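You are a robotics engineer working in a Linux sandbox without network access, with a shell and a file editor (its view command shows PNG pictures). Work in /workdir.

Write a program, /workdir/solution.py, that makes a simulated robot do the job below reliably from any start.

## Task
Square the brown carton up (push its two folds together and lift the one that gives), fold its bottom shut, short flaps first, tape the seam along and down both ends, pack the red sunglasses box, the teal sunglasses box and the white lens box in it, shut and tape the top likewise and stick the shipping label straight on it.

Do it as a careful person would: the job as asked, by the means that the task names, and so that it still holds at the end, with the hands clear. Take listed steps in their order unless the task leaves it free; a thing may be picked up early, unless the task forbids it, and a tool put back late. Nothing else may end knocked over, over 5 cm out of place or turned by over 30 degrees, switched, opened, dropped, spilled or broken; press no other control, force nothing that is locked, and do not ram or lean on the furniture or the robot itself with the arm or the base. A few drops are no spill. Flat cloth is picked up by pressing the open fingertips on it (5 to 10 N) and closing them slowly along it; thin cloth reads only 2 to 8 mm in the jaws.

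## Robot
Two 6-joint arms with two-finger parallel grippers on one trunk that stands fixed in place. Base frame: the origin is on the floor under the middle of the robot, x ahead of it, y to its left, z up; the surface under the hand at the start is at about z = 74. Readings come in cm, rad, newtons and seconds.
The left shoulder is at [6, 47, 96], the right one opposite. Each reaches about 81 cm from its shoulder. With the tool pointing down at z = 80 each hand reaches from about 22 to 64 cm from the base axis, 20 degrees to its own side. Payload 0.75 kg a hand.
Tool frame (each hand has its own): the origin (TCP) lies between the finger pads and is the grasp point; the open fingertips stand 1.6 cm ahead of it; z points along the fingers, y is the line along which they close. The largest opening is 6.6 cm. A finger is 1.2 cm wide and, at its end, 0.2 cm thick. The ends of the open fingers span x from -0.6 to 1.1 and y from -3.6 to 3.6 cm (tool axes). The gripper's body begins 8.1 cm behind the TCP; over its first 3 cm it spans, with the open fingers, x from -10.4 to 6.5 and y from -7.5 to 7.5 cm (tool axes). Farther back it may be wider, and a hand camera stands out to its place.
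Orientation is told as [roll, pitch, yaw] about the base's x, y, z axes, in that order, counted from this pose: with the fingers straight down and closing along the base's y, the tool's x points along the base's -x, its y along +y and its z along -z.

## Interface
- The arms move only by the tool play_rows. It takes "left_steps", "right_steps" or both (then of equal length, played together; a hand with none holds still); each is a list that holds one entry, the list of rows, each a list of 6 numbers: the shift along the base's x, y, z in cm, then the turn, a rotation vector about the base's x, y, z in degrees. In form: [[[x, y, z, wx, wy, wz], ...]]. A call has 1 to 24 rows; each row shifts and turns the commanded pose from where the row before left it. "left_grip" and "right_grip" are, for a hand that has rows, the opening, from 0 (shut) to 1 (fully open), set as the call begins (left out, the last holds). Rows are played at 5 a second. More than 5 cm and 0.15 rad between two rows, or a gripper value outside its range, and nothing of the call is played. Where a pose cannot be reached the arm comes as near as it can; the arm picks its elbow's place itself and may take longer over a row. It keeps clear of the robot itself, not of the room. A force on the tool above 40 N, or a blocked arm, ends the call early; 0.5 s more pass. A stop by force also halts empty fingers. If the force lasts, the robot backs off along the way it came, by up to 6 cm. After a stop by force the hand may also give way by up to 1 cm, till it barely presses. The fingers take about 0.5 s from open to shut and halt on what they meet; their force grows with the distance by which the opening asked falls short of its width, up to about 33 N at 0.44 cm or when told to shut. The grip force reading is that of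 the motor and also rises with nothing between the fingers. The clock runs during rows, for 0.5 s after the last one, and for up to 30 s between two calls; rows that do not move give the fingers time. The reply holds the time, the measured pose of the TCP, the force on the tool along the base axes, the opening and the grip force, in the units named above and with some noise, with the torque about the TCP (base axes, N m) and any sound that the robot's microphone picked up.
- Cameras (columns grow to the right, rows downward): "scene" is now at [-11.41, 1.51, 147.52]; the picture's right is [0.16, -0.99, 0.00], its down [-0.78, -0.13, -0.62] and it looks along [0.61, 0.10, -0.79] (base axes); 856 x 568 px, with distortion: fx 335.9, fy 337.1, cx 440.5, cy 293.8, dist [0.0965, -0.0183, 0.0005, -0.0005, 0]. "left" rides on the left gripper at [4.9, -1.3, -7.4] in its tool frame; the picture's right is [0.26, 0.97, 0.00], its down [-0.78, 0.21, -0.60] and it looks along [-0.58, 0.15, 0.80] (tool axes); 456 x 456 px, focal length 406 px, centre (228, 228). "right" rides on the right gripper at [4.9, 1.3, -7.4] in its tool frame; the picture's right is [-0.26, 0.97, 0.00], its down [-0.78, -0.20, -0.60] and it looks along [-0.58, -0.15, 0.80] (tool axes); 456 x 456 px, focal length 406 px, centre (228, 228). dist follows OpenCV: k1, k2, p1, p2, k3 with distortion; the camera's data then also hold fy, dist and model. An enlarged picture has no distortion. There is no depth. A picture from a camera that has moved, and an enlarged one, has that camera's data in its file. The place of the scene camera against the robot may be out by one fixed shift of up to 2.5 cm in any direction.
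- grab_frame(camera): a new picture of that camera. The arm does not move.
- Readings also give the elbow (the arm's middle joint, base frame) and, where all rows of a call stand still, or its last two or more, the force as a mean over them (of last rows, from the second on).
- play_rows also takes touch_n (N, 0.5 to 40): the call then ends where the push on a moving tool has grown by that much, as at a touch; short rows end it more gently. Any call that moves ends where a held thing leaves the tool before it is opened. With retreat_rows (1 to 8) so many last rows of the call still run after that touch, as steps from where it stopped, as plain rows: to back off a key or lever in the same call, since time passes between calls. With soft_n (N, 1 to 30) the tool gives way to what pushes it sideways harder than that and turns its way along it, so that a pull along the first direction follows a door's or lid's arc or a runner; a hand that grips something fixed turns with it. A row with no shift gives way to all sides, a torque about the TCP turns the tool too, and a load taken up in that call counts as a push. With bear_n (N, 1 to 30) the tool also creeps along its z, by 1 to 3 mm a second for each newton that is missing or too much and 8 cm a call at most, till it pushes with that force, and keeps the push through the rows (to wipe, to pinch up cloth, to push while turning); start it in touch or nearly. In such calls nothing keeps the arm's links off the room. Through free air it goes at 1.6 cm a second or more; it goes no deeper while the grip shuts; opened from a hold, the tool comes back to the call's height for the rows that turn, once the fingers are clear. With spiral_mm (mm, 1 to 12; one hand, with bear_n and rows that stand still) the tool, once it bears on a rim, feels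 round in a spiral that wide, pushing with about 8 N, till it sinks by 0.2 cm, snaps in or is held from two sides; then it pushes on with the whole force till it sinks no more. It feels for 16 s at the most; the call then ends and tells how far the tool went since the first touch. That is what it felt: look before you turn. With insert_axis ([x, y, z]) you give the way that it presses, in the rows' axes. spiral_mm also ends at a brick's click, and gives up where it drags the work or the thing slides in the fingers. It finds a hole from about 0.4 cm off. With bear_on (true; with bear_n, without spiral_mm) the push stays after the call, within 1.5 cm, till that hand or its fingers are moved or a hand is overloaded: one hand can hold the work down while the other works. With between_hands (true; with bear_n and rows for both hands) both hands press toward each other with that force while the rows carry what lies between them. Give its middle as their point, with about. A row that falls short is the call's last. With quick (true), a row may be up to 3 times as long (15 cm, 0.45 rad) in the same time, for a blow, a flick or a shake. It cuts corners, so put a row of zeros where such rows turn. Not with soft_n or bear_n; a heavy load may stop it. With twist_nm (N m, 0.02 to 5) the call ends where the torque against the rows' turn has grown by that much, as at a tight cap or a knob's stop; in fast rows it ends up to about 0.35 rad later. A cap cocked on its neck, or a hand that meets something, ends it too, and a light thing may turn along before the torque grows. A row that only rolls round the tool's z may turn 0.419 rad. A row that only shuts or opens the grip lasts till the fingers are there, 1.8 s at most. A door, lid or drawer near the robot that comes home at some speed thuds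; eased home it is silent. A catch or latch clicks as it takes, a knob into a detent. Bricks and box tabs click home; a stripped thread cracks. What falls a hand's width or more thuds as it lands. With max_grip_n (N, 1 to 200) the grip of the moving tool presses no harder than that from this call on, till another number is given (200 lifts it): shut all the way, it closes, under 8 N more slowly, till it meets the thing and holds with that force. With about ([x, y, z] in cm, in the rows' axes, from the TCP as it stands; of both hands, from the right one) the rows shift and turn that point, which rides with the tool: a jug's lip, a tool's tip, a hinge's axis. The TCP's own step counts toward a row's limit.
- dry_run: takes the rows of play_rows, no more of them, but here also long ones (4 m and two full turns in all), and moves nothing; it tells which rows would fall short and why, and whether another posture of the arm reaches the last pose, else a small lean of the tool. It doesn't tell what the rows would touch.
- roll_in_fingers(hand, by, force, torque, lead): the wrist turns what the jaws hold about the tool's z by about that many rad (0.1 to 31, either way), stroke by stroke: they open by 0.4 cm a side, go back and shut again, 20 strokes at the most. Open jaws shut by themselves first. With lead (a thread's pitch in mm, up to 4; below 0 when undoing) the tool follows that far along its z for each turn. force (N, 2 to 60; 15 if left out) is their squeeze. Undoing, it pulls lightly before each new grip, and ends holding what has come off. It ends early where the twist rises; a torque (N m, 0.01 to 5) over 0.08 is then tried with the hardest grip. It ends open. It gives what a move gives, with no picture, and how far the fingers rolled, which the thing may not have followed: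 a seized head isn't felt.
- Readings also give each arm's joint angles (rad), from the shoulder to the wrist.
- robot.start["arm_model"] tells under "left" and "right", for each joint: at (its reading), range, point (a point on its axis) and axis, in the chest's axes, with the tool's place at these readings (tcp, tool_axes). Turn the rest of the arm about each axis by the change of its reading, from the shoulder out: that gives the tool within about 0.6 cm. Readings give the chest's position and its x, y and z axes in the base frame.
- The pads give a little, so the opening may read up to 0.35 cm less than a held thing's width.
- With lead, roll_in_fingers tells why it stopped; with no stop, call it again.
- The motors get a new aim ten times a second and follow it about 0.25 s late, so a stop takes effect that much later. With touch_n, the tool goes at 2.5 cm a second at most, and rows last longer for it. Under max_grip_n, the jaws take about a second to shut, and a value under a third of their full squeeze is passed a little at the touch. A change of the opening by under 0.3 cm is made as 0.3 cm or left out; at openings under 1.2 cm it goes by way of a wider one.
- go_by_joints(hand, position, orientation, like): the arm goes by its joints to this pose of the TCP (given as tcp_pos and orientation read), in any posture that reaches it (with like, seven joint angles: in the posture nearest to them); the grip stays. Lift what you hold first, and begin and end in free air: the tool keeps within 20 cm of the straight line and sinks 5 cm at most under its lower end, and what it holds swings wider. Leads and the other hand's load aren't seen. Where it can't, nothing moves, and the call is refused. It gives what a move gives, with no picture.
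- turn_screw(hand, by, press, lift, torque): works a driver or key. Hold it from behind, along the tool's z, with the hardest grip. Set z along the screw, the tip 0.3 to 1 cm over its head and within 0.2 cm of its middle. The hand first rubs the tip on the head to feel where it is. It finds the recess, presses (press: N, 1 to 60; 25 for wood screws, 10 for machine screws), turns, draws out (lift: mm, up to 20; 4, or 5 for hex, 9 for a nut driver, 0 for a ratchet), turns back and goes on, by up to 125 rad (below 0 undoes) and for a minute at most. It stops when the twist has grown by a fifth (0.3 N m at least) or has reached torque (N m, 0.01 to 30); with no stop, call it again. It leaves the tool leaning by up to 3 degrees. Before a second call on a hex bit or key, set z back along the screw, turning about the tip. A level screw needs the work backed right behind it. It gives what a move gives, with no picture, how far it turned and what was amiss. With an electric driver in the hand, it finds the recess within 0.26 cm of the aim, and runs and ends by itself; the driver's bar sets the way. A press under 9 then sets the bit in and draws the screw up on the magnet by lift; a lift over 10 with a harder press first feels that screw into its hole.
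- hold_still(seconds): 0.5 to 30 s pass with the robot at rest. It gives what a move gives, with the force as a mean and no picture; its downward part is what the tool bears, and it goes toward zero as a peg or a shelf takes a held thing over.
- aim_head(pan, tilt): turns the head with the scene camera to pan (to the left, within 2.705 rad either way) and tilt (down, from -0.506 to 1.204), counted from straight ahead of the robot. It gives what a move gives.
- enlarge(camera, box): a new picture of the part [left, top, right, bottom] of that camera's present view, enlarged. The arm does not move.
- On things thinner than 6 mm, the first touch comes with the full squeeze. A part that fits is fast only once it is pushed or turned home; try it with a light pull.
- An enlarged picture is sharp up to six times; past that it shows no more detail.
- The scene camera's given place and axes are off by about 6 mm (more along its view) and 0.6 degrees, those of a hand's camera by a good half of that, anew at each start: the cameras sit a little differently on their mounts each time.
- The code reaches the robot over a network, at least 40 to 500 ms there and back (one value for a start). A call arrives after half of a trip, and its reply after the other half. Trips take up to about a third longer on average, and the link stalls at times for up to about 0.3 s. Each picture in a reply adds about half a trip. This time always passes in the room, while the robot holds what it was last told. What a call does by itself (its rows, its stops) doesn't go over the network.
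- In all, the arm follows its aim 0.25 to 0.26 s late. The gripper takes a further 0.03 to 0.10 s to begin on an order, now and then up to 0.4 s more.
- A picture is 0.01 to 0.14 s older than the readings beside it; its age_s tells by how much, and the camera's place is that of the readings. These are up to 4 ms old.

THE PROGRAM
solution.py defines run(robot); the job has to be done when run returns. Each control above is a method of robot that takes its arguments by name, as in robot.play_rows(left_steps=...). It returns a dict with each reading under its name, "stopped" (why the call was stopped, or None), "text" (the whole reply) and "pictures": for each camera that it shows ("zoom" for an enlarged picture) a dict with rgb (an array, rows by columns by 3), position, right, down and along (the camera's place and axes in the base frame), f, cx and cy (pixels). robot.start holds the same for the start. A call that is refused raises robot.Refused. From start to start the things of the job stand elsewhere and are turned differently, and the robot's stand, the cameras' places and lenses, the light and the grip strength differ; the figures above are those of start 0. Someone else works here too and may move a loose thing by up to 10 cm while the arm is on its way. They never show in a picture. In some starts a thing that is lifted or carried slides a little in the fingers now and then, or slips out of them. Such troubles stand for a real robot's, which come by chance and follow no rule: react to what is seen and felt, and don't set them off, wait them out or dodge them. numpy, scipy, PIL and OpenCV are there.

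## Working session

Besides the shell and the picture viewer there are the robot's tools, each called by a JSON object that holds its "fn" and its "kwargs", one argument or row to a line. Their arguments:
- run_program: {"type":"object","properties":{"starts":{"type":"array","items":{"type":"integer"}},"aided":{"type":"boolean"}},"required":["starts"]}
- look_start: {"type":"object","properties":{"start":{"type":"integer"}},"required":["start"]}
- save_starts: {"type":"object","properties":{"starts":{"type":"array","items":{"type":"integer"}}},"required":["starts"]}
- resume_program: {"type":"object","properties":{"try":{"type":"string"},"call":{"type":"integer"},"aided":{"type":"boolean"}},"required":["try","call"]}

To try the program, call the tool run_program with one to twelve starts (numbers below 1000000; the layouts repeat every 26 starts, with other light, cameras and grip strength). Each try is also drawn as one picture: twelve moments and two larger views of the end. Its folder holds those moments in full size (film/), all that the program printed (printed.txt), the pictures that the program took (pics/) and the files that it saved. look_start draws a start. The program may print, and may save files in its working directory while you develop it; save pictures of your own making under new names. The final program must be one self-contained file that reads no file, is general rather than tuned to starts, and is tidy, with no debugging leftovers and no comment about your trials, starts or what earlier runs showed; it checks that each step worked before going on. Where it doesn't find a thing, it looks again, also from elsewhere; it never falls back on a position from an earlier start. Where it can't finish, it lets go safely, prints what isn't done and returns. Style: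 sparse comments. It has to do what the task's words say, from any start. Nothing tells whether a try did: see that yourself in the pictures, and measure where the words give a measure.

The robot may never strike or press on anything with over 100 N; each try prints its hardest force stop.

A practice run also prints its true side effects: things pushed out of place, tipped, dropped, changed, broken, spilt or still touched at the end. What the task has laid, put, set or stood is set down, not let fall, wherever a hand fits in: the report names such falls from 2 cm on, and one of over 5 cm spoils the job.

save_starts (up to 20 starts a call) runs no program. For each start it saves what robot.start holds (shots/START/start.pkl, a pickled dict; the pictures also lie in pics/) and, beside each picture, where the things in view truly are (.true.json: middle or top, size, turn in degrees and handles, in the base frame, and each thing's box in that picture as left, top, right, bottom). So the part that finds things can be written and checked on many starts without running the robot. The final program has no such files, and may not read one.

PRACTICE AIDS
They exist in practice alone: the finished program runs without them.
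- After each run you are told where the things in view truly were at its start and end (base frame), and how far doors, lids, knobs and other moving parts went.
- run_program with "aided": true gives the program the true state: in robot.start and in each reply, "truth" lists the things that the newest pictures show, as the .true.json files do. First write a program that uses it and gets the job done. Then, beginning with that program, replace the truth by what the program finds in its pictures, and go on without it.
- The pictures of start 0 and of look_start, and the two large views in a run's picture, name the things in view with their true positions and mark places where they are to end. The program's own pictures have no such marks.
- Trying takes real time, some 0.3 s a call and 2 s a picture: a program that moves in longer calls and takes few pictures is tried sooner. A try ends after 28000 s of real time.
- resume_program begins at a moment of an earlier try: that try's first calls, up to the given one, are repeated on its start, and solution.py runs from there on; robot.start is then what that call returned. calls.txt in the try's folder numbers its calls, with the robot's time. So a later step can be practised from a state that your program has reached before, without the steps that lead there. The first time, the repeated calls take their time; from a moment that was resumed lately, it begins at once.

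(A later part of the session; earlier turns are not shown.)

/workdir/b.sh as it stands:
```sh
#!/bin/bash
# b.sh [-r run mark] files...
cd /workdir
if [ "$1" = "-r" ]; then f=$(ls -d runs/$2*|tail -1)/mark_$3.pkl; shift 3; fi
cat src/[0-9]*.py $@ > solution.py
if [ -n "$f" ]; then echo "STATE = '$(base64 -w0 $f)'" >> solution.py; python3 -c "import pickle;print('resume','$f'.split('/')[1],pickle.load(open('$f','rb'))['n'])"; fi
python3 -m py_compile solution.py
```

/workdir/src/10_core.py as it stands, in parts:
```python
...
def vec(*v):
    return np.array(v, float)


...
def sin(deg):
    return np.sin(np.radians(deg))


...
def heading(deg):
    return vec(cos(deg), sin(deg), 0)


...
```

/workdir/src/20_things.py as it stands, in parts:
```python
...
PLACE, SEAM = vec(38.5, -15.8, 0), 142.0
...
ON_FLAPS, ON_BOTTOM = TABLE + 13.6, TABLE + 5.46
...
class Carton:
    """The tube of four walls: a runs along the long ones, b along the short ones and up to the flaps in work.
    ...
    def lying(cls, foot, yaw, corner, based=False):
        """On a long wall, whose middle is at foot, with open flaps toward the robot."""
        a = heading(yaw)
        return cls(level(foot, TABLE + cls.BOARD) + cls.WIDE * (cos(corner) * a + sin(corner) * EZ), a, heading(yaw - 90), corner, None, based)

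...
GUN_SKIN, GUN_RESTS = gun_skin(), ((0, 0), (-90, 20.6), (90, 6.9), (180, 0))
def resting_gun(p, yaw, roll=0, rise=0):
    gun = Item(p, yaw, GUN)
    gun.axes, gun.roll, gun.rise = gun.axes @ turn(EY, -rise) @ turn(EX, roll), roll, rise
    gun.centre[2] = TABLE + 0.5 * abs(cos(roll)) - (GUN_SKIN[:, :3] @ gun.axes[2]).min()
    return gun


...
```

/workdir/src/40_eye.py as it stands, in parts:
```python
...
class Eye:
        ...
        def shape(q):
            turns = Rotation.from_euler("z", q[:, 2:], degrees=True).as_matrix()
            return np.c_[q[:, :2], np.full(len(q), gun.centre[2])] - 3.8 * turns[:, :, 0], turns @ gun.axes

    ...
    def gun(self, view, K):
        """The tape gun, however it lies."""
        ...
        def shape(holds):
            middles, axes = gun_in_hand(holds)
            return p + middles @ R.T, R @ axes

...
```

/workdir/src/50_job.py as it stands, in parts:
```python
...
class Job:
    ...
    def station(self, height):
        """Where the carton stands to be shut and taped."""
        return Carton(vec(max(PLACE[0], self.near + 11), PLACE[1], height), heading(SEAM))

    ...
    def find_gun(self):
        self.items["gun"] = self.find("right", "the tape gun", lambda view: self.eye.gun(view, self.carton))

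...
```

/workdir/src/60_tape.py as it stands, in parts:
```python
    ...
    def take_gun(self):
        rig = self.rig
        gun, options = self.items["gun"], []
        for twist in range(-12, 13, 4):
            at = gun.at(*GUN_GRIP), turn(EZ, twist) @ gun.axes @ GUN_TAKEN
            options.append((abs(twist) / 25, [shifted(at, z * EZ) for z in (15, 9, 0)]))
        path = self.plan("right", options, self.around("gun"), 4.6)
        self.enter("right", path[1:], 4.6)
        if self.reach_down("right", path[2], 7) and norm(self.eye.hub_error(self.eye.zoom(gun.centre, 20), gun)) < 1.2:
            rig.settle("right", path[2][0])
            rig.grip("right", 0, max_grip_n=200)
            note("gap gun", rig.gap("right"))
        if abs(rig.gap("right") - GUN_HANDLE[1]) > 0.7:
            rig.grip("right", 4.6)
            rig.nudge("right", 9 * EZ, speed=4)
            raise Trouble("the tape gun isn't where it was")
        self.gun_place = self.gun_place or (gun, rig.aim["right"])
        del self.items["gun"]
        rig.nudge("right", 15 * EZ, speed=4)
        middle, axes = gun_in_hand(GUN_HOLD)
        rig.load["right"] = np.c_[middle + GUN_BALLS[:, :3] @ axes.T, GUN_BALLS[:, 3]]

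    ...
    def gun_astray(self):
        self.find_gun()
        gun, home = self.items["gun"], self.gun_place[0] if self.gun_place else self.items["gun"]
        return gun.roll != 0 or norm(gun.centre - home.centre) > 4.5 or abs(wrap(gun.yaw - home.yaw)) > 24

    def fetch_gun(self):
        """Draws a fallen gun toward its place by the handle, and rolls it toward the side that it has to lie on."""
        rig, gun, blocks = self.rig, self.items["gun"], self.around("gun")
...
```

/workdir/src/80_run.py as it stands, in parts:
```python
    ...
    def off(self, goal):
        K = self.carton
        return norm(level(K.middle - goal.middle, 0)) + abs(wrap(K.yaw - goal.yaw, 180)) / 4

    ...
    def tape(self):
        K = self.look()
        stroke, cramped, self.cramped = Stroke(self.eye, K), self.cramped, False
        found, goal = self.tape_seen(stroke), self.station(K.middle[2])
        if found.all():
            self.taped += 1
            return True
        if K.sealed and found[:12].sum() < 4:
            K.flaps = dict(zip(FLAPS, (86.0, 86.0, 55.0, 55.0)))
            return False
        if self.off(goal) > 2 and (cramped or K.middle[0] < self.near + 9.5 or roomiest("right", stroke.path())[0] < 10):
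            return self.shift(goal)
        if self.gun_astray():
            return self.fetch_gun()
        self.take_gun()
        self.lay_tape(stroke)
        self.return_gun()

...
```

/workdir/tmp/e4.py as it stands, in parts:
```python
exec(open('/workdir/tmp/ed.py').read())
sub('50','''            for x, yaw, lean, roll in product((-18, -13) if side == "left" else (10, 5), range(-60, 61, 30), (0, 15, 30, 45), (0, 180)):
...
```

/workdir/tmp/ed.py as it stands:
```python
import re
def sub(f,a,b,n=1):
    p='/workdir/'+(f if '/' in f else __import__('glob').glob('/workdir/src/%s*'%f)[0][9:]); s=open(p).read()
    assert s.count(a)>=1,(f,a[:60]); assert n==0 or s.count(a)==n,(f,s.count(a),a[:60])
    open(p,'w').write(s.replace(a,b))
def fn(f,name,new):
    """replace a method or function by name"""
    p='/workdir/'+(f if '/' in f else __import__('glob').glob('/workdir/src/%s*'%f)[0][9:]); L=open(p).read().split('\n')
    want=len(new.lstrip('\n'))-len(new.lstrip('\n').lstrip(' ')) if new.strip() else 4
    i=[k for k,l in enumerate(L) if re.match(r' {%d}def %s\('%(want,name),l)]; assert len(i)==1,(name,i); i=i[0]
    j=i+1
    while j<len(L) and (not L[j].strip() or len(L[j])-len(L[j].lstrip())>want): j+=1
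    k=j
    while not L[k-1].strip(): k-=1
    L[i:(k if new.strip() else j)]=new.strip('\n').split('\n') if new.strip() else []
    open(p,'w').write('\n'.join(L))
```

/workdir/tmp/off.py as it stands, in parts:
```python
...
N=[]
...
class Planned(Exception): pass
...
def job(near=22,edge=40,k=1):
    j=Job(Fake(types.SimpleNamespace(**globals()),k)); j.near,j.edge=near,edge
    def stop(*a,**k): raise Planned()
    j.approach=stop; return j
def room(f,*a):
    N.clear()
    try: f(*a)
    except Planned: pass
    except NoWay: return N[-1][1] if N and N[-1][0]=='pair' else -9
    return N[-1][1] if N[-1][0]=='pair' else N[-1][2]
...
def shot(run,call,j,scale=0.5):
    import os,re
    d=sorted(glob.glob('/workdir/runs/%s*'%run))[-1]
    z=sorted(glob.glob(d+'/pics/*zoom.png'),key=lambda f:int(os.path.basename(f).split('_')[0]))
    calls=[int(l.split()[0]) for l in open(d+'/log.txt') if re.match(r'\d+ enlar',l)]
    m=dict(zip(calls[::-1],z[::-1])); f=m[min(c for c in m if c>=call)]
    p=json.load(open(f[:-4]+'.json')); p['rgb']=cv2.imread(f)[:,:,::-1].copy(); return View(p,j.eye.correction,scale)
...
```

```bash
cd /workdir && sed -n 150,444p src/10_core.py
```

```text
def within(side, p, R):
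    """The pose itself, or the nearest that the arm reaches."""
    w = p - HAND * R[:, 2] - SHOULDER[side]
    return p - unit(w) * max(0.0, norm(w) - UPPER - FORE + 0.5), R


def margin(side, path, q):
    """The least room that the joints keep along a path begun in the posture q, and the last posture."""
    least = 90.0
    for p, R in between(path):
        both, spare = postures(side, p, R)
        both = [q + wrap(c - q) for c in both]
        step = [np.abs(c - q)[3:].sum() for c in both]
        q = both[int(np.argmin(step))]
        least = min(least, (q - LIMITS[:, 0]).min(), (LIMITS[:, 1] - q).min(), 10 * (spare - 0.4), 110 - min(step), abs(q[4]))
    return least, q


def roomiest(side, path):
    """The most room that a path can be followed with, and the posture to begin it in."""
    return max(((margin(side, path, q)[0], q) for q in postures(side, *path[0])[0]), key=lambda m: m[0])


def arm_balls(side, p, R, gap=0.0, tips=False):
    """Hand and forearm as balls (x, y, z, radius); the last two centimetres of the fingers only with tips."""
    finger = [(0.3, 0.7)] * tips + [(3.2, 0.9), (5.3, 1.4), (7.6, 1.8)]
    hand = [(-0.1 * d, k * (gap / 2 + 0.8 * r), 1.6 - d, r) for k in (-1, 1) for d, r in finger]
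    hand += [(x, y, -9.8, 1.8) for x in (-0.7, 0.7) for y in (-5.7, -2.9, 0, 2.9, 5.7)]
    hand += [(x, y, -10.2, 2.0) for x in (-8.4, -5.4) for y in (-0.6, 0.6)]
    hand += [(4.9, -1.3 if side == "left" else 1.3, -8.0, 1.7), (0, 0, -13.5, 3.4), (0, 0, -17, 3.4), (0, 0, -20.5, 3.6)]
    balls = np.array(hand)
    balls[:, :3] = p + balls[:, :3] @ R.T
    fore = np.linspace(p - HAND * R[:, 2], elbow(side, postures(side, p, R)[0][0]), 6)[1:]
    return np.vstack([balls, np.c_[fore, np.full(5, 3.4)]])


def block(centre, axes, size):
    return np.asarray(centre, float), np.asarray(axes, float), np.asarray(size, float) / 2


STAND = [block((-12, 0, 42), np.eye(3), (60, 200, 84))] + [block(p - 6 * EZ, np.eye(3), (13, 13, 16)) for p in SHOULDER.values()]


def distance(points, box):
    centre, axes, half = box
    d = np.abs((points - centre) @ axes) - half
    return np.linalg.norm(np.maximum(d, 0), axis=-1) + np.minimum(d.max(-1), 0)


def clearance(balls, blocks, other=None):
    least = (balls[:, 2] - balls[:, 3] + np.where(balls[:, 3] < 1.5, 0.8, -0.5)).min() - TABLE
    for box in blocks:
        least = min(least, (distance(balls[:, :3], box) - balls[:, 3]).min())
    if other is not None:
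        apart = np.linalg.norm(balls[:, None, :3] - other[:, :3], axis=2) - balls[:, None, 3] - other[:, 3]
        least = min(least, apart.min() - 2.0)
    return least


def merit(side, path, blocks, gap=0.0, others=None, floor=-9.0):
    """How well a path suits an arm, up to 2: the lesser of its clearance and a tenth of its joints' room."""
    least = min(2.0, *(postures(side, p, R)[1] - 0.4 for p, R in path))
    for i, (p, R) in enumerate(path):
        if least < floor:
            return least
        other = None if others is None else others[min(i, len(others) - 1)]
        least = min(least, clearance(arm_balls(side, p, R, gap), blocks, other))
    return least if least < floor else min(least, roomiest(side, path)[0] / 10)


def choose(side, options, blocks, gap=0.0, others=None):
    """Of the options (cost, path, anything), the one whose merit exceeds its cost most; its merit comes first."""
    best, score = None, -np.inf
    for option in sorted(options, key=lambda o: o[0]):
        if 2.0 - option[0] <= score:
            break
        m = merit(side, option[1], blocks, gap, others, score + option[0])
        if m - option[0] - 3 * (m < 0) > score:
            best, score = (m, *option[1:]), m - option[0] - 3 * (m < 0)
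    return best


class Rig:
    """Moves the arms. Readings and orders are in the motors' terms; all else is corrected for the joints' offsets."""

    def __init__(self, robot):
        self.robot, self.state = robot, robot.start
        self.order, self.lost = {s: self.reading(s) for s in SIDES}, set()
        self.offsets = dict.fromkeys(SIDES, np.zeros(6))
        self.load = dict.fromkeys(SIDES, np.zeros((0, 4)))

    def reading(self, side):
        R = Rotation.from_euler("xyz", self.state[side + "_orientation"]).as_matrix() @ DOWN
        return vec(*self.state[side + "_tcp_pos"]), R

    def angles(self, side, pose):
        return postures(side, *pose)[0][int(self.joints(side)[4] < 0)]

    def corrected(self, side, pose, way=1):
        return reached(side, self.angles(side, pose) + way * self.offsets[side])

    def pose(self, side):
        return self.corrected(side, self.reading(side))

    @property
    def aim(self):
        return {s: self.corrected(s, self.order[s]) for s in SIDES}

    def tip(self, side):
        p, R = self.pose(side)
        return p + 1.6 * R[:, 2]

    def force(self, side):
        return vec(*self.state[side + "_wrist_force"])

    def gap(self, side):
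        return self.state[side + "_finger_gap"]

    def joints(self, side):
        q = np.degrees(np.delete(self.state[side + "_joint angles"], 2))
        return q * SENSE[side] + self.offsets[side]

    def balls(self, side, pose=None, gap=None, tips=False):
        """An arm and what it holds, as it stands or at a pose."""
        p, R = pose or self.pose(side)
        load = np.c_[p + self.load[side][:, :3] @ R.T, self.load[side][:, 3]]
        return np.vstack([arm_balls(side, p, R, self.gap(side) if gap is None else gap, tips), load])

    def move(self, paths, speed=12.0, turning=35.0, gaps=None, **options):
        """Follows a pose or a list of poses with each hand named. With touch_n it tells whether it was stopped."""
        paths = {s: p if isinstance(p, list) else [p] for s, p in paths.items()}
        rows, at = {s: [] for s in paths}, dict(self.order)
        for k in range(max(map(len, paths.values()))):
            legs = {}
            for s, path in paths.items():
                p, R = self.corrected(s, within(s, *path[min(k, len(path) - 1)]), -1)
                legs[s], at[s] = np.r_[p - at[s][0], rotvec(R @ at[s][1].T)], (p, R)
            seconds = max(max(norm(d[:3]) / speed, norm(d[3:]) / turning) for d in legs.values())
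            n = max(1, int(np.ceil(5 * seconds - 1e-6)))
            for s, d in legs.items():
                rows[s] += [(d / n).tolist()] * n
        for i in range(0, max(map(len, rows.values())), 24):
            call = {s + "_steps": [r[i:i + 24]] for s, r in rows.items()}
            call.update({s + "_grip": float(np.clip(g / OPEN, 0, 1)) for s, g in (gaps or {}).items()})
            self.state = self.robot.play_rows(**call, **options)
            stop, short = self.state["stopped"] or "", "out of reach" in self.state["text"]
            if "as much as was asked" in stop and not short:
                for s in paths:
                    (p, R), (q, S) = self.order[s], at[s]
                    t = (self.reading(s)[0] - p) @ (q - p) / (norm(q - p) ** 2 + 1e-9)
                    self.order[s] = p + t * (q - p), spin(t * rotvec(S @ R.T)) @ R
                self.lost.update(paths)
                return True
            if stop or short:
                self.order.update({s: self.reading(s) for s in paths})
                self.lost.update(paths)
                raise mishap(stop or "a pose is out of reach")
        self.order = at
        if "bear_n" in options:
            self.order.update({s: self.reading(s) for s in paths})
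            self.lost.update(paths)
        return False

    def nudge(self, side, d, **options):
        return self.move({side: shifted(self.aim[side], d)}, **options)

    def grip(self, side, gap, **options):
        self.move({side: self.aim[side]}, gaps={side: gap}, **options)

    def wait(self, seconds):
        self.state = self.robot.hold_still(seconds=seconds)

    def settle(self, side, p):
        """Takes up the lag that the joints' friction leaves."""
        lag = p - self.pose(side)[0]
        if norm(lag) > 0.15:
            self.nudge(side, lag * min(1.0, 1.5 / norm(lag)), speed=4)

    def touch(self, side, d, newtons=7):
        """Feels along d. Friction can pass for a touch, so a firmer push has to stop at the same place. Gives the fingertips' place."""
        end, way, last = self.tip(side) + d, unit(d), None
        for _ in range(12):
            left = (end - self.tip(side)) @ way
            if left < 0.1:
                return None
            if self.nudge(side, (left + 0.6 + (last is not None)) * way, speed=2, touch_n=newtons + 5 * (last is not None)):
                if last is not None and (self.tip(side) - last) @ way < 0.2:
                    break
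                last = self.tip(side)
        return self.tip(side)

    def hop(self, side, q, halvings=3):
        p, R = reached(side, q - self.offsets[side])
        like = np.radians(np.insert((q - self.offsets[side]) * SENSE[side], 2, 0))
        try:
            self.state = self.robot.go_by_joints(hand=side, position=p.tolist(), like=like.tolist(),
                                                 orientation=Rotation.from_matrix(R @ DOWN).as_euler("xyz").tolist())
        except self.robot.Refused as refusal:
            if not halvings:
                raise Trouble(str(refusal))
            self.hop(side, (self.joints(side) + q) / 2, halvings - 1)
            return self.hop(side, q, halvings - 1)
        if self.state["stopped"]:
            self.order[side] = self.reading(side)
            raise mishap(self.state["stopped"])
        self.order[side] = p, R
        self.lost.discard(side)

    def travel(self, side, path, blocks, gap=None):
        """Goes through free air to the first pose of a path, in a posture that can follow the whole of it."""
        for _ in range(2):
            try:
                return self.route(side, path, blocks, gap)
            except NoWay:
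                q = self.joints(side)
                q[1:3] += max(0, 40 - q[2]) * vec(-0.6, 1)
                self.hop(side, np.clip(q, LIMITS[:, 0] + 8, LIMITS[:, 1] - 8))
        self.route(side, path, blocks, gap)

    def route(self, side, path, blocks, gap):
        other = self.balls(SIDES[side == "left"])

        def free(q):
            return clearance(self.balls(side, reached(side, q), gap, True), blocks, other)

        for _ in range(3):
            pose = self.pose(side)
            ways = [2.5 * way for way in (0 * EZ, EZ, -pose[1][:, 2])]
            rooms = [clearance(self.balls(side, shifted(pose, 2 * way), None, True), blocks, other) for way in ways]
            if rooms[0] > 1.2 or max(rooms) < rooms[0] + 0.5:
                break
            self.nudge(side, ways[int(np.argmax(rooms))], speed=8)
        now = self.joints(side)
        room, goal = roomiest(side, path)
        for q in postures(side, *path[0])[0]:
            if q[4] * now[4] > 0 and margin(side, path, q)[0] >= min(room, 20):
                goal = q
        gap = self.gap(side) if gap is None else gap
        if gap < self.gap(side) - 0.3 or gap > self.gap(side) + 0.3 and free(now) > 1:
            self.grip(side, gap)

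        def steps(a, b):
            return np.linspace(a, b, int(np.abs((b - a) * [1.6, 1.6, 1.4, 1, 1, 0.8]).max() / 7) + 2)[1:]

        def raised(q, yaw, reach):
            return np.r_[yaw, postures(side, SHOULDER[side] + vec(reach, 0, 12), DOWN)[0][0][1:3], q[3:]]

        def lifted(q, height):
            p, R = reached(side, q)
            both, spare = postures(side, p + height * EZ, R)
            return min((q + wrap(c - q) for c in both), key=lambda c: np.abs(c - q).sum())

        routes = [[goal]] if goal[4] * now[4] > 0 else []
        for height in (4, 8) if routes else ():
            route = [lifted(now, height), lifted(goal, height), goal]
            routes += [route] * all((LIMITS[:, 0] + 3 < q).all() and (q < LIMITS[:, 1] - 3).all() for q in route)
        for reach in (42, 34, 26):
            up, down = raised(now, now[0], reach), raised(goal, goal[0], reach)
            if goal[4] * now[4] > 0:
                routes += [[down, goal], [up, goal], [up, down, goal]]
            routes += [[up, raised(now, now[0] / 3, reach), raised(goal, now[0] / 3, reach), down, goal]]
        needed = min(3.0, free(now) - 0.3, free(goal) - 0.3)
        dice, fixed, score, best = np.random.default_rng(0), len(routes), min(needed, 0), None
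        for i in range(fixed + 200):
            if i >= fixed:
                via = np.linspace(now, goal, 5)[1:4:2] + dice.normal(size=(2, 6)) * (14, 12, 12, 25, 12, 25)
                routes.append([*np.clip(via, LIMITS[:, 0] + 8, LIMITS[:, 1] - 8), goal])
            least = needed
            for q in np.vstack([steps(a, b) for a, b in zip([now] + routes[i], routes[i])]):
                least = min(least, free(q))
                if least < score:
                    break
            else:
                score, best = least, routes[i]
            if best and (score >= needed or i >= fixed - 1 and score > 1):
                break
        if not best:
            raise NoWay("no free way for the %s arm" % side)
        route, poses = best, []
        pace = dict(speed=10, turning=20) if len(self.load[side]) else dict(speed=24, turning=42)
        for a, b in zip([now] + route, route):
            if a[4] * b[4] > 0 and min(abs(a[4]), abs(b[4])) > 12:
                poses += [reached(side, q) for q in steps(a, b)]
                continue
            if poses:
                self.move({side: poses}, **pace)
            poses = []
            self.hop(side, b)
        self.move({side: poses + [path[0]]}, **pace)
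        if gap > self.gap(side) + 0.3:
            self.grip(side, gap)
        if side in self.lost and free(goal) > 1.5:
            self.hop(side, goal)
```

```bash
cd /workdir && cat > tmp/g4.py <<'E'
exec(open('/workdir/tmp/off.py').read())
# where can the gun be taken directly?
for x,y in ((45,-45),(52,-45),(58,-45),(64,-45),(52,-36),(60,-36),(52,-56)):
    row=[]
    for yaw in range(-180,180,20):
        j=job(24,40); j.carton=j.station(ON_FLAPS); j.items['gun']=resting_gun((x,y),yaw)
        def enter(*a,**k): raise Planned()
        j.enter=enter; r=room(j.take_gun); row.append("%4d"%yaw if r>=0 else "   .")
    print((x,y),"".join(row),flush=True)
for p,yaw,rest in (((53,-37),-126,0),((51,-44),-116,0),((46.5,-47.5),-13,0),((61,-43),101,0),((61,-47),179,2)):
    j=job(24,40); j.carton=j.station(ON_FLAPS); j.gun_place=(resting_gun((50,-47),8),None); j.items['gun']=resting_gun(p,yaw,*GUN_RESTS[rest])
    def enter(*a,**k): raise Planned()
    j.enter=enter; t0=time.time(); r=room(j.fetch_gun); print(p,yaw,GUN_RESTS[rest],r,N[-1][-1] if N else '',round(time.time()-t0,1),flush=True)
E
python3 tmp/g4.py; grep -n "GUN_" src/20_things.py | head -30; grep -n "def gun" -A32 src/40_eye.py
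```

```text
(45, -45) -180-160-140-120   .   . -60 -40 -20   0  20  40  60  80 100 120 140 160
(52, -45)    .   .-140-120-100   . -60 -40 -20   0  20  40  60  80 100 120 140   .
(58, -45)    .   .   .   .-100 -80 -60 -40 -20   0  20  40  60  80 100   .   .   .
(64, -45)    .   .   .   .   . -80 -60 -40 -20   0  20  40  60  80   .   .   .   .
(52, -36)    .   .   .   .   .   .   .   .   .   0  20  40  60  80 100 120 140   .
(60, -36)    .   .   .   .   .   .   .   . -20   0  20  40  60  80 100   .   .   .
(52, -56)    .   .-140-120-100 -80 -60 -40 -20   0  20  40  60  80 100 120   .   .
(53, -37) -126 (0, 0) 2.0 (1, -30, 0, -5.5, 0, 1, 0) 0.3
(51, -44) -116 (0, 0) 2.0 (1, 30, 0, -5.5, 15, 1, 0) 0.3
(46.5, -47.5) -13 (0, 0) 2.0 (1, 0, 0, -5.5, 0, 1, 0) 0.4
(61, -43) 101 (0, 0) 0.97 (1, 30, 0, -5.5, 0, 1, 0) 0.5
(61, -47) 179 (90, 6.9) 1.47 (1, 0, 45, -5.5, -30, -1, 18) 1.2
114:GUN, GUN_HANDLE = (30.7, 12.5, 5.8), (12.2, 2.3, 3.2)
115:GUN_PARTS = [((-9.2, -1.7, 0), (12.4, 2.4, 3.4)), ((3.8, 1.0, 0), (10.6, 10.6, 5.8)), ((10, -3.6, 0), (10.8, 5.4, 5.8))]
116:GUN_BALLS = np.array([(x, -1.7, 0, 1.8) for x in (-14, -10)] + [(3.8 + 2.6 * cos(t), 1 + 2.6 * sin(t), 0, 3.2) for t in range(0, 360, 60)]
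121:GUN_GRIP, GUN_TAKEN, GUN_HELD = vec(-4.2, -1.7, -0.5), leaning(0, 37, 180), leaning(0, 49, 180)
122:GUN_HOLD = vec(-0.8, -0.3, -2, 0)
137:GUN_SKIN, GUN_RESTS = gun_skin(), ((0, 0), (-90, 20.6), (90, 6.9), (180, 0))
143:    gun.centre[2] = TABLE + 0.5 * abs(cos(roll)) - (GUN_SKIN[:, :3] @ gun.axes[2]).min()
148:    return [block(centre + axes @ at, axes, size) for at, size in GUN_PARTS]
154:    axes = GUN_HELD.T @ Rotation.from_rotvec(np.radians(np.stack([-0.72 * pry, swing, pry], -1))).as_matrix()
155:    return -np.einsum("...ij,...j->...i", axes, GUN_GRIP + np.stack([along, 0.15 + 0.02 * pry, across], -1)), axes
167:        self.hold, self.aim = GUN_HOLD, vec(-self.END - 3, 0, 5, self.FAR)
172:    def gun(self, view, K):
173-        """The tape gun, however it lies."""
174-        for p in self.spots(view, view.colour("orange") * ~self.behind(view, K), TABLE + 4, 7)[:4]:
175-            close = self.closer(view, p, 22)
176-            match = SkinMatch(close, p, self.behind(close, K))
177-            fits = [self.fit_gun(match, p, rest) for rest in GUN_RESTS]
178-            score, share, gun = max(fits, key=lambda f: f[0])
179-            note("gun", gun.centre, round(gun.yaw, 1), gun.roll, [(round(f[0]), round(f[1], 2)) for f in fits])
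180-            if share > 0.4 and score > 45:
181-                error = self.hub_error(close, gun)
182-                gun.centre += error * (norm(error) < 1.5)
183-                return gun
184-        return None
185-
186:    def gun_held(self, hold):
187-        """How the gun sits in the right hand."""
188-        p, R = self.rig.pose("right")
189-
190-        def shape(holds):
191-            middles, axes = gun_in_hand(holds)
192-            return p + middles @ R.T, R @ axes
193-
194-        middle, axes = shape(hold)
195-        view = self.zoom(middle + axes @ (7, -1, 0), 14)
196-        match = GunMatch(view, middle, "red", 2, np.zeros(view.rgb.shape[:2], bool))
197-        seen, _, share = match.search(shape, hold, (0.8, 0.5, 5, 6))
198-        note("held", seen, share)
199-        return seen if share > 0.58 and np.abs(seen[2:]).max() < 25 else hold
200-
201-    @staticmethod
202-    def fit_box(match, name, guess, spread, size):
203-        q, score, share = match.search(lambda q: box_panels(q, size, TABLE, name != "white"), guess, spread, 600)
204-        return score * (1.06 if tuple(size) == BOXES[name] else 1), share, Item(q, q[2], size)
205-
206-    def boxes(self, view, names, avoid, K):
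207-        """The boxes on the table, on whichever face they lie."""
208-        found = {}
209-        before = self.shape(K)(self.row(K)[None])[0][0] if K.corner > 14 else ()
210-        match = Match(view, vec(45, 10, TABLE), "red", 0.4, self.arms(view), before)
211-        for name in names:
212-            x, y, z = BOXES[name]
213-            likeness = view.colour(name)
214-            match.colour = 0.4 * (2 * likeness - 1)
215-            fits = [self.fit_box(match, name, (p[0], p[1], 0), (x / 10, x / 10, 60), BOXES[name]) for p in self.spots(view, likeness, TABLE + 3.5, (x + y) / 2.5, avoid)]
216-            for _, _, item in sorted(fits, key=lambda f: -f[0])[:2]:
217-                close = self.closer(view, item.centre, x / 2 + 5)
218-                fine = Match(close, item.centre, name, 0.4, self.arms(close), before)
```

```bash
cd /workdir && sed -n 112,160p src/20_things.py; grep -n "class SkinMatch" -A45 src/30_sight.py; grep -n "def fit_gun" -B2 -A22 src/40_eye.py; grep -n enlar runs/100_start5/log.txt | tail -8; cat tmp/v3.py
```

```text
GUN, GUN_HANDLE = (30.7, 12.5, 5.8), (12.2, 2.3, 3.2)
GUN_PARTS = [((-9.2, -1.7, 0), (12.4, 2.4, 3.4)), ((3.8, 1.0, 0), (10.6, 10.6, 5.8)), ((10, -3.6, 0), (10.8, 5.4, 5.8))]
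GUN_BALLS = np.array([(x, -1.7, 0, 1.8) for x in (-14, -10)] + [(3.8 + 2.6 * cos(t), 1 + 2.6 * sin(t), 0, 3.2) for t in range(0, 360, 60)]
                     + [(x, y, z, 1.6) for x, y in ((7, -4.5), (10.5, -3.5), (13.8, -4.6)) for z in (-1.5, 1.5)])
ROLLER, ROLLER_RADIUS = vec(14.2, -5.1, 0), 1.3

# The gun's head sinks in the fingers until its handle rests against the hand.
GUN_GRIP, GUN_TAKEN, GUN_HELD = vec(-4.2, -1.7, -0.5), leaning(0, 37, 180), leaning(0, 49, 180)
GUN_HOLD = vec(-0.8, -0.3, -2, 0)


def gun_skin():
    """Spots on the gun: place, normal times area, and 1 for the orange tape or 0 for red."""
    spots = [(*(vec(x, -1.7, 0) + k * out + t * along), *(k * area * unit(out)), 0) for x in np.linspace(-14.7, -3.7, 10) for k, t in product((-1, 1), repeat=2)
             for out, along, area in ((1.15 * EY, 0.9 * EZ, 2.0), (1.6 * EZ, 0.65 * EY, 1.4))]
    for middle, radius, count in ((vec(3.8, 1, 0), 5.35, 24), (ROLLER, ROLLER_RADIUS, 6)):
        spots += [(*(middle + radius * heading(t) + z * EZ), *(2.2 * heading(t)), 1) for t in range(0, 360, 360 // count) for z in (-1.8, 0, 1.8)]
    for radius, count, z, area, tape in ((4.7, 24, 2.4, 1.9, 1), (4.7, 24, -2.4, -1.9, 1), (3.1, 12, 2.4, 2.5, 0), (1.4, 6, 2.4, 2.3, 0)):
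        spots += [(*(vec(3.8, 1, z) + radius * heading(t)), 0, 0, area, tape) for t in range(0, 360, 360 // count)]
    return np.array(spots)


# The ways in which the gun comes to rest: its roll about the handle, and the rise of its head.
GUN_SKIN, GUN_RESTS = gun_skin(), ((0, 0), (-90, 20.6), (90, 6.9), (180, 0))


def resting_gun(p, yaw, roll=0, rise=0):
    gun = Item(p, yaw, GUN)
    gun.axes, gun.roll, gun.rise = gun.axes @ turn(EY, -rise) @ turn(EX, roll), roll, rise
    gun.centre[2] = TABLE + 0.5 * abs(cos(roll)) - (GUN_SKIN[:, :3] @ gun.axes[2]).min()
    return gun


def gun_blocks(centre, axes):
    return [block(centre + axes @ at, axes, size) for at, size in GUN_PARTS]


def gun_in_hand(holds):
    """The gun's middle and axes in the tool's. A hold gives its slip along and across the handle, its swing, and how far it pries the jaws."""
    along, across, swing, pry = np.transpose(holds)
    axes = GUN_HELD.T @ Rotation.from_rotvec(np.radians(np.stack([-0.72 * pry, swing, pry], -1))).as_matrix()
    return -np.einsum("...ij,...j->...i", axes, GUN_GRIP + np.stack([along, 0.15 + 0.02 * pry, across], -1)), axes


class Stroke:
    """Leads the gun's roller along a seam by sight: x runs along the seam from its middle, y across it and z up.

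244:class SkinMatch(Match):
245-    """Fits the red and the orange parts of the gun. A shape gives its middle and axes."""
246-
247-    def __init__(self, view, near, hidden):
248-        colours = np.dstack([(2 * view.colour(name) - 1) * ~hidden for name in ("red", "orange")])
249-        self.view, self.open = view, ~hidden
250-        self.levels = [blur(colours, reach * view.pixels_per_cm(near)) for reach in (0.9, 0.55, 0.35)]
251-
252-    def score(self, shape, q, level):
253-        middles, axes = shape(q)
254-        points, normals = (GUN_SKIN[:, i:i + 3] @ axes.transpose(0, 2, 1) for i in (0, 3))
255-        rays = self.view.origin - middles
256-        rows, columns, seen = self.view.index(points + middles[:, None])
257-        areas = np.maximum((normals * rays[:, None]).sum(2), 0) / np.linalg.norm(rays, axis=1)[:, None] * (seen & self.open[rows, columns])
258-        found = (self.levels[level][rows, columns, GUN_SKIN[:, 6].astype(int)] * areas).sum(1)
259-        return found, found / (areas.sum(1) + 10)
160-
161-    @staticmethod
162:    def fit_gun(match, p, rest):
163-        gun = resting_gun(p, 0, *rest)
164-
165-        def shape(q):
166-            turns = Rotation.from_euler("z", q[:, 2:], degrees=True).as_matrix()
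167-            return np.c_[q[:, :2], np.full(len(q), gun.centre[2])] - 3.8 * turns[:, :, 0], turns @ gun.axes
168-
169-        q, score, share = match.search(shape, (p[0], p[1], 0), (2, 2, 110), 1200)
170-        return score, share, resting_gun(shape(q[None])[0][0], wrap(q[2]), *rest)
171-
172-    def gun(self, view, K):
173-        """The tape gun, however it lies."""
174-        for p in self.spots(view, view.colour("orange") * ~self.behind(view, K), TABLE + 4, 7)[:4]:
175-            close = self.closer(view, p, 22)
176-            match = SkinMatch(close, p, self.behind(close, K))
177-            fits = [self.fit_gun(match, p, rest) for rest in GUN_RESTS]
178-            score, share, gun = max(fits, key=lambda f: f[0])
179-            note("gun", gun.centre, round(gun.yaw, 1), gun.roll, [(round(f[0]), round(f[1], 2)) for f in fits])
180-            if share > 0.4 and score > 45:
181-                error = self.hub_error(close, gun)
182-                gun.centre += error * (norm(error) < 1.5)
183-                return gun
184-        return None
107:106 enlar {'camera': 'scene'} 
117:116 enlar {'camera': 'scene'} 
130:129 enlar {'camera': 'scene'} 
132:131 enlar {'camera': 'scene'} 
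139:138 enlar {'camera': 'scene'} 
149:148 enlar {'camera': 'scene'} 
150:149 enlar {'camera': 'scene'} 
151:150 enlar {'camera': 'scene'} 
exec(open('/workdir/tmp/off.py').read())
import re,os
for run,truth in (('098_start0',(45.9,-36.7,2)),('098_start2',(47.7,-55.5,5)),('098_start1',None),('098_start3',None),('098_start5',None),('098_start6',None),('098_start7',None),('098_start8',None)):
    d=glob.glob('/workdir/runs/'+run)[0]; s=run[-1]
    t=[x for x in (lambda t:t if isinstance(t,list) else t['things'])(json.load(open(glob.glob(f'/workdir/shots/{s}/pics/*scene.true.json')[0]))) if 'gun' in x['name']]
    marks=sorted(int(re.findall(r'\d+',os.path.basename(f))[0]) for f in glob.glob(d+'/mark_*.pkl'))
    j=from_mark(run,marks[2]); j.eye.arms=lambda v:np.zeros(v.rgb.shape[:2],bool)
    cases=[(marks[1]+4,Carton.lying(PLACE,-90,2))]+([(1002,from_mark(run,994).carton)] if s=='3' else [])
    for call,K in cases:
        v=shot(run,call,j); N.clear(); t0=time.time(); g=j.eye.gun(v,K); print(run,call,[(x['centre'],x['yaw']) for x in t],N,round(time.time()-t0,1))
```

```bash
cd /workdir && cat tmp/pp.py | head -30; python3 tmp/pp.py 2 600 100.5:148 100.5:149 100.5:r155
```

```text
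"""pp.py cols width run:call ... (crop factor in env C)"""
import sys,glob,os,re,cv2,numpy as np
cols,W=int(sys.argv[1]),int(sys.argv[2]); C=float(os.environ.get('C',1)); ims=[]
for a in sys.argv[3:]:
    run,call=a.split(':'); run=run if '_' in run else run[:3]+'_start'+run[4:]
    d=sorted(glob.glob('/workdir/runs/%s'%run))[-1]
    hand=call[0] in 'lr' and {'l':'left','r':'right'}[call[0]]; call=int(call.lstrip('lr'))
    z=sorted(glob.glob(d+'/pics/*%s.png'%(hand or 'zoom')),key=lambda f:int(os.path.basename(f).split('_')[0]))
    calls=[int(l.split()[0]) for l in open(d+'/log.txt') if re.match(r"\d+ grab_ \{'camera': '%s"%hand if hand else r'\d+ enlar',l)]
    m=dict(zip(calls[::-1],z[::-1])); c=min((c for c in m if c>=call),default=max(m)); im=cv2.imread(m[c]); h,w=im.shape[:2]
    im=im[int(h*(1-C)/2):int(h*(1+C)/2),int(w*(1-C)/2):int(w*(1+C)/2)]; H=W*2//3; s=min(W/im.shape[1],H/im.shape[0]); im=cv2.resize(im,None,fx=s,fy=s,interpolation=cv2.INTER_AREA)
    o=np.zeros((H,W,3),np.uint8); o[:im.shape[0],:im.shape[1]]=im[:H,:W]; cv2.putText(o,'%s:%d'%(run[2:3]+run[9:],c),(3,14),0,0.5,(0,255,255)); ims.append(o)
ims+=[0*ims[0]]*(-len(ims)%cols); cv2.imwrite('/workdir/tmp/m.png',np.vstack([np.hstack(ims[i:i+cols]) for i in range(0,len(ims),cols)]))
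```

View /workdir/tmp/m.png

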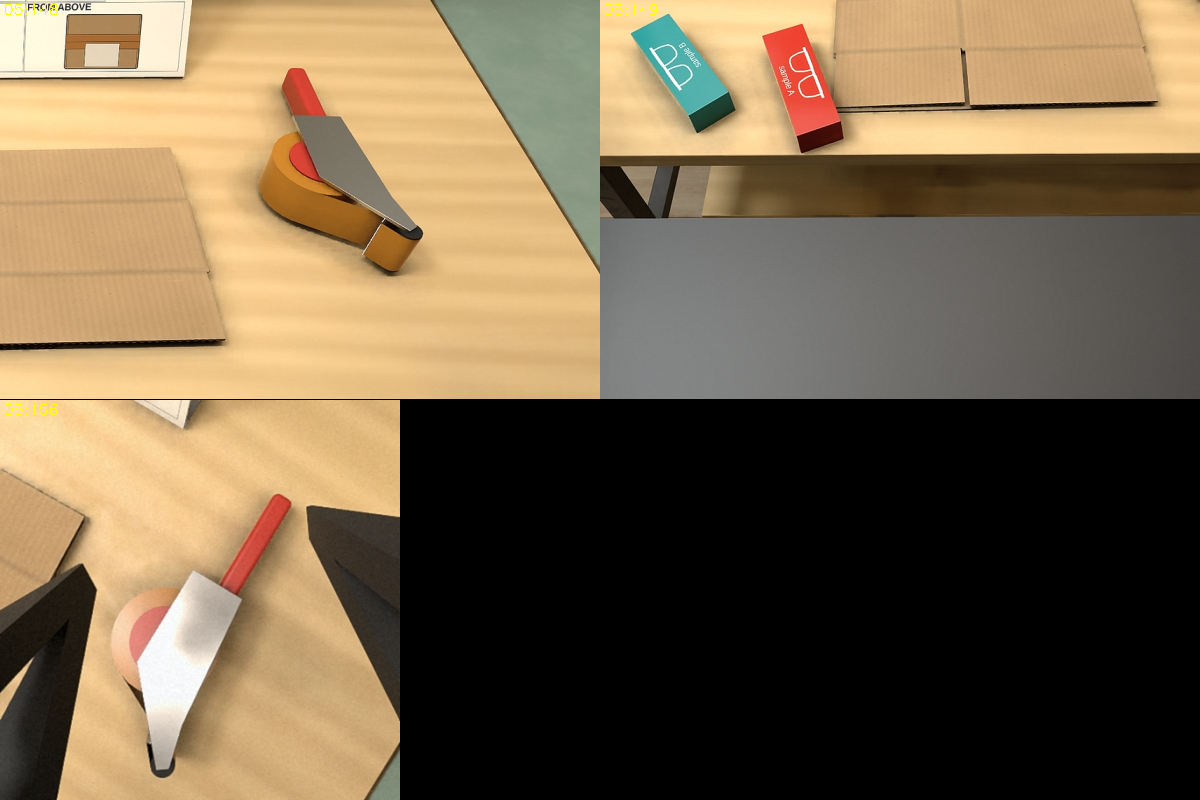

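```bash
cd /workdir && cat > tmp/e101.py <<'E'
exec(open('/workdir/tmp/ed.py').read())
sub('20','''    for radius, count, z, area, tape in ((4.7, 24, 2.4, 1.9, 1), (4.7, 24, -2.4, -1.9, 1), (3.1, 12, 2.4, 2.5, 0), (1.4, 6, 2.4, 2.3, 0)):
        spots += [(*(vec(3.8, 1, z) + radius * heading(t)), 0, 0, area, tape) for t in range(0, 360, 360 // count)]
''','''    for k, (radius, count, area, tape) in product((1, -1), ((4.7, 24, 1.9, 1), (3.1, 12, 2.5, 0), (1.4, 6, 2.3, 0))):
        bare = [t for t in range(0, 360, 360 // count) if k > 0 or radius * sin(t) > 1.3]
        spots += [(*(vec(3.8, 1, 2.4 * k) + radius * heading(t)), 0, 0, k * area, tape) for t in bare]
''')
sub('20','''"""Spots on the gun: place, normal times area, and 1 for the orange tape or 0 for red."""''','''"""Spots on the gun that its side plate leaves bare: place, normal times area, and 1 for the orange tape or 0 for red."""''')
sub('80','''        if self.gun_astray():
            return self.fetch_gun()
        self.take_gun()
''','''        self.find_gun()
        try:
            self.take_gun()
        except NoWay:
            return self.fetch_gun()
''')
sub('60','''        for twist in range(-12, 13, 4):
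''','''        for twist in range(-12, 13, 4) if gun.roll == 0 else ():
''')
E
python3 tmp/e101.py; cat > tmp/v4.py <<'E'
exec(open('/workdir/tmp/off.py').read())
j=job(); j.eye.arms=lambda v:np.zeros(v.rgb.shape[:2],bool)
for run,calls in (('100_start5',(106,116,129,148)),('100_start9',(115,147)),('100_start6',(118,))):
  for call in calls:
    v=shot(run,call,j); N.clear(); g=j.eye.gun(v,Carton.lying(PLACE,-90,2)); print(run,call,N)
E
python3 tmp/v4.py
```

```text
Traceback (most recent call last):
  File "/workdir/tmp/v4.py", line 5, in <module>
    v=shot(run,call,j); N.clear(); g=j.eye.gun(v,Carton.lying(PLACE,-90,2)); print(run,call,N)
                                     ~~~~~~~~~^^^^^^^^^^^^^^^^^^^^^^^^^^^^^
  File "<string>", line 1123, in gun
  File "<string>", line 1062, in spots
AttributeError: 'Eye' object has no attribute 'near'
```

```bash
cd /workdir && sed -i 's/^j=job(); /j=job(); j.eye.near,j.eye.edge=22,40; /' tmp/v4.py && python3 tmp/v4.py
```

```text
100_start5 106 [('gun', array([ 52.1, -46.1,  76.9]), 10.9, 0, [(55, 0.35), (9, 0.11), (-12, -0.12), (13, 0.14)])]
100_start5 116 [('gun', array([ 43.6, -53. ,  78.9]), 79.5, -90, [(8, 0.05), (86, 0.57), (34, 0.28), (12, 0.1)])]
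100_start5 129 [('gun', array([ 51.2, -46.7,  76.9]), 6.7, 0, [(95, 0.61), (14, 0.08), (0, 0.0), (45, 0.37)])]
100_start5 148 [('gun', array([ 61.1, -46. ,  76.9]), 178.9, 180, [(8, 0.05), (3, 0.03), (-18, -0.18), (49, 0.45)])]
100_start9 115 [('gun', array([ 51.6, -36.6,  76.9]), 116.4, 0, [(90, 0.59), (17, 0.14), (7, 0.06), (37, 0.37)])]
100_start9 147 [('gun', array([ 60.3, -43.8,  76.9]), 100.8, 0, [(101, 0.64), (24, 0.19), (9, 0.08), (48, 0.44)])]
100_start6 118 [('gun', array([ 53.3, -37.9,  76.9]), -127.4, 0, [(103, 0.62), (14, 0.12), (31, 0.19), (49, 0.4)])]
```

```bash
cd /workdir && python3 - <<'E'
exec(open('/workdir/tmp/ed.py').read())
sub('40','if share > 0.4 and score > 45:','if share > 0.35 and score > 40:')
E
./b.sh dev/log.py && python3 -c "import ast;ast.parse(open('solution.py').read())"
```

```text
(no output)
```

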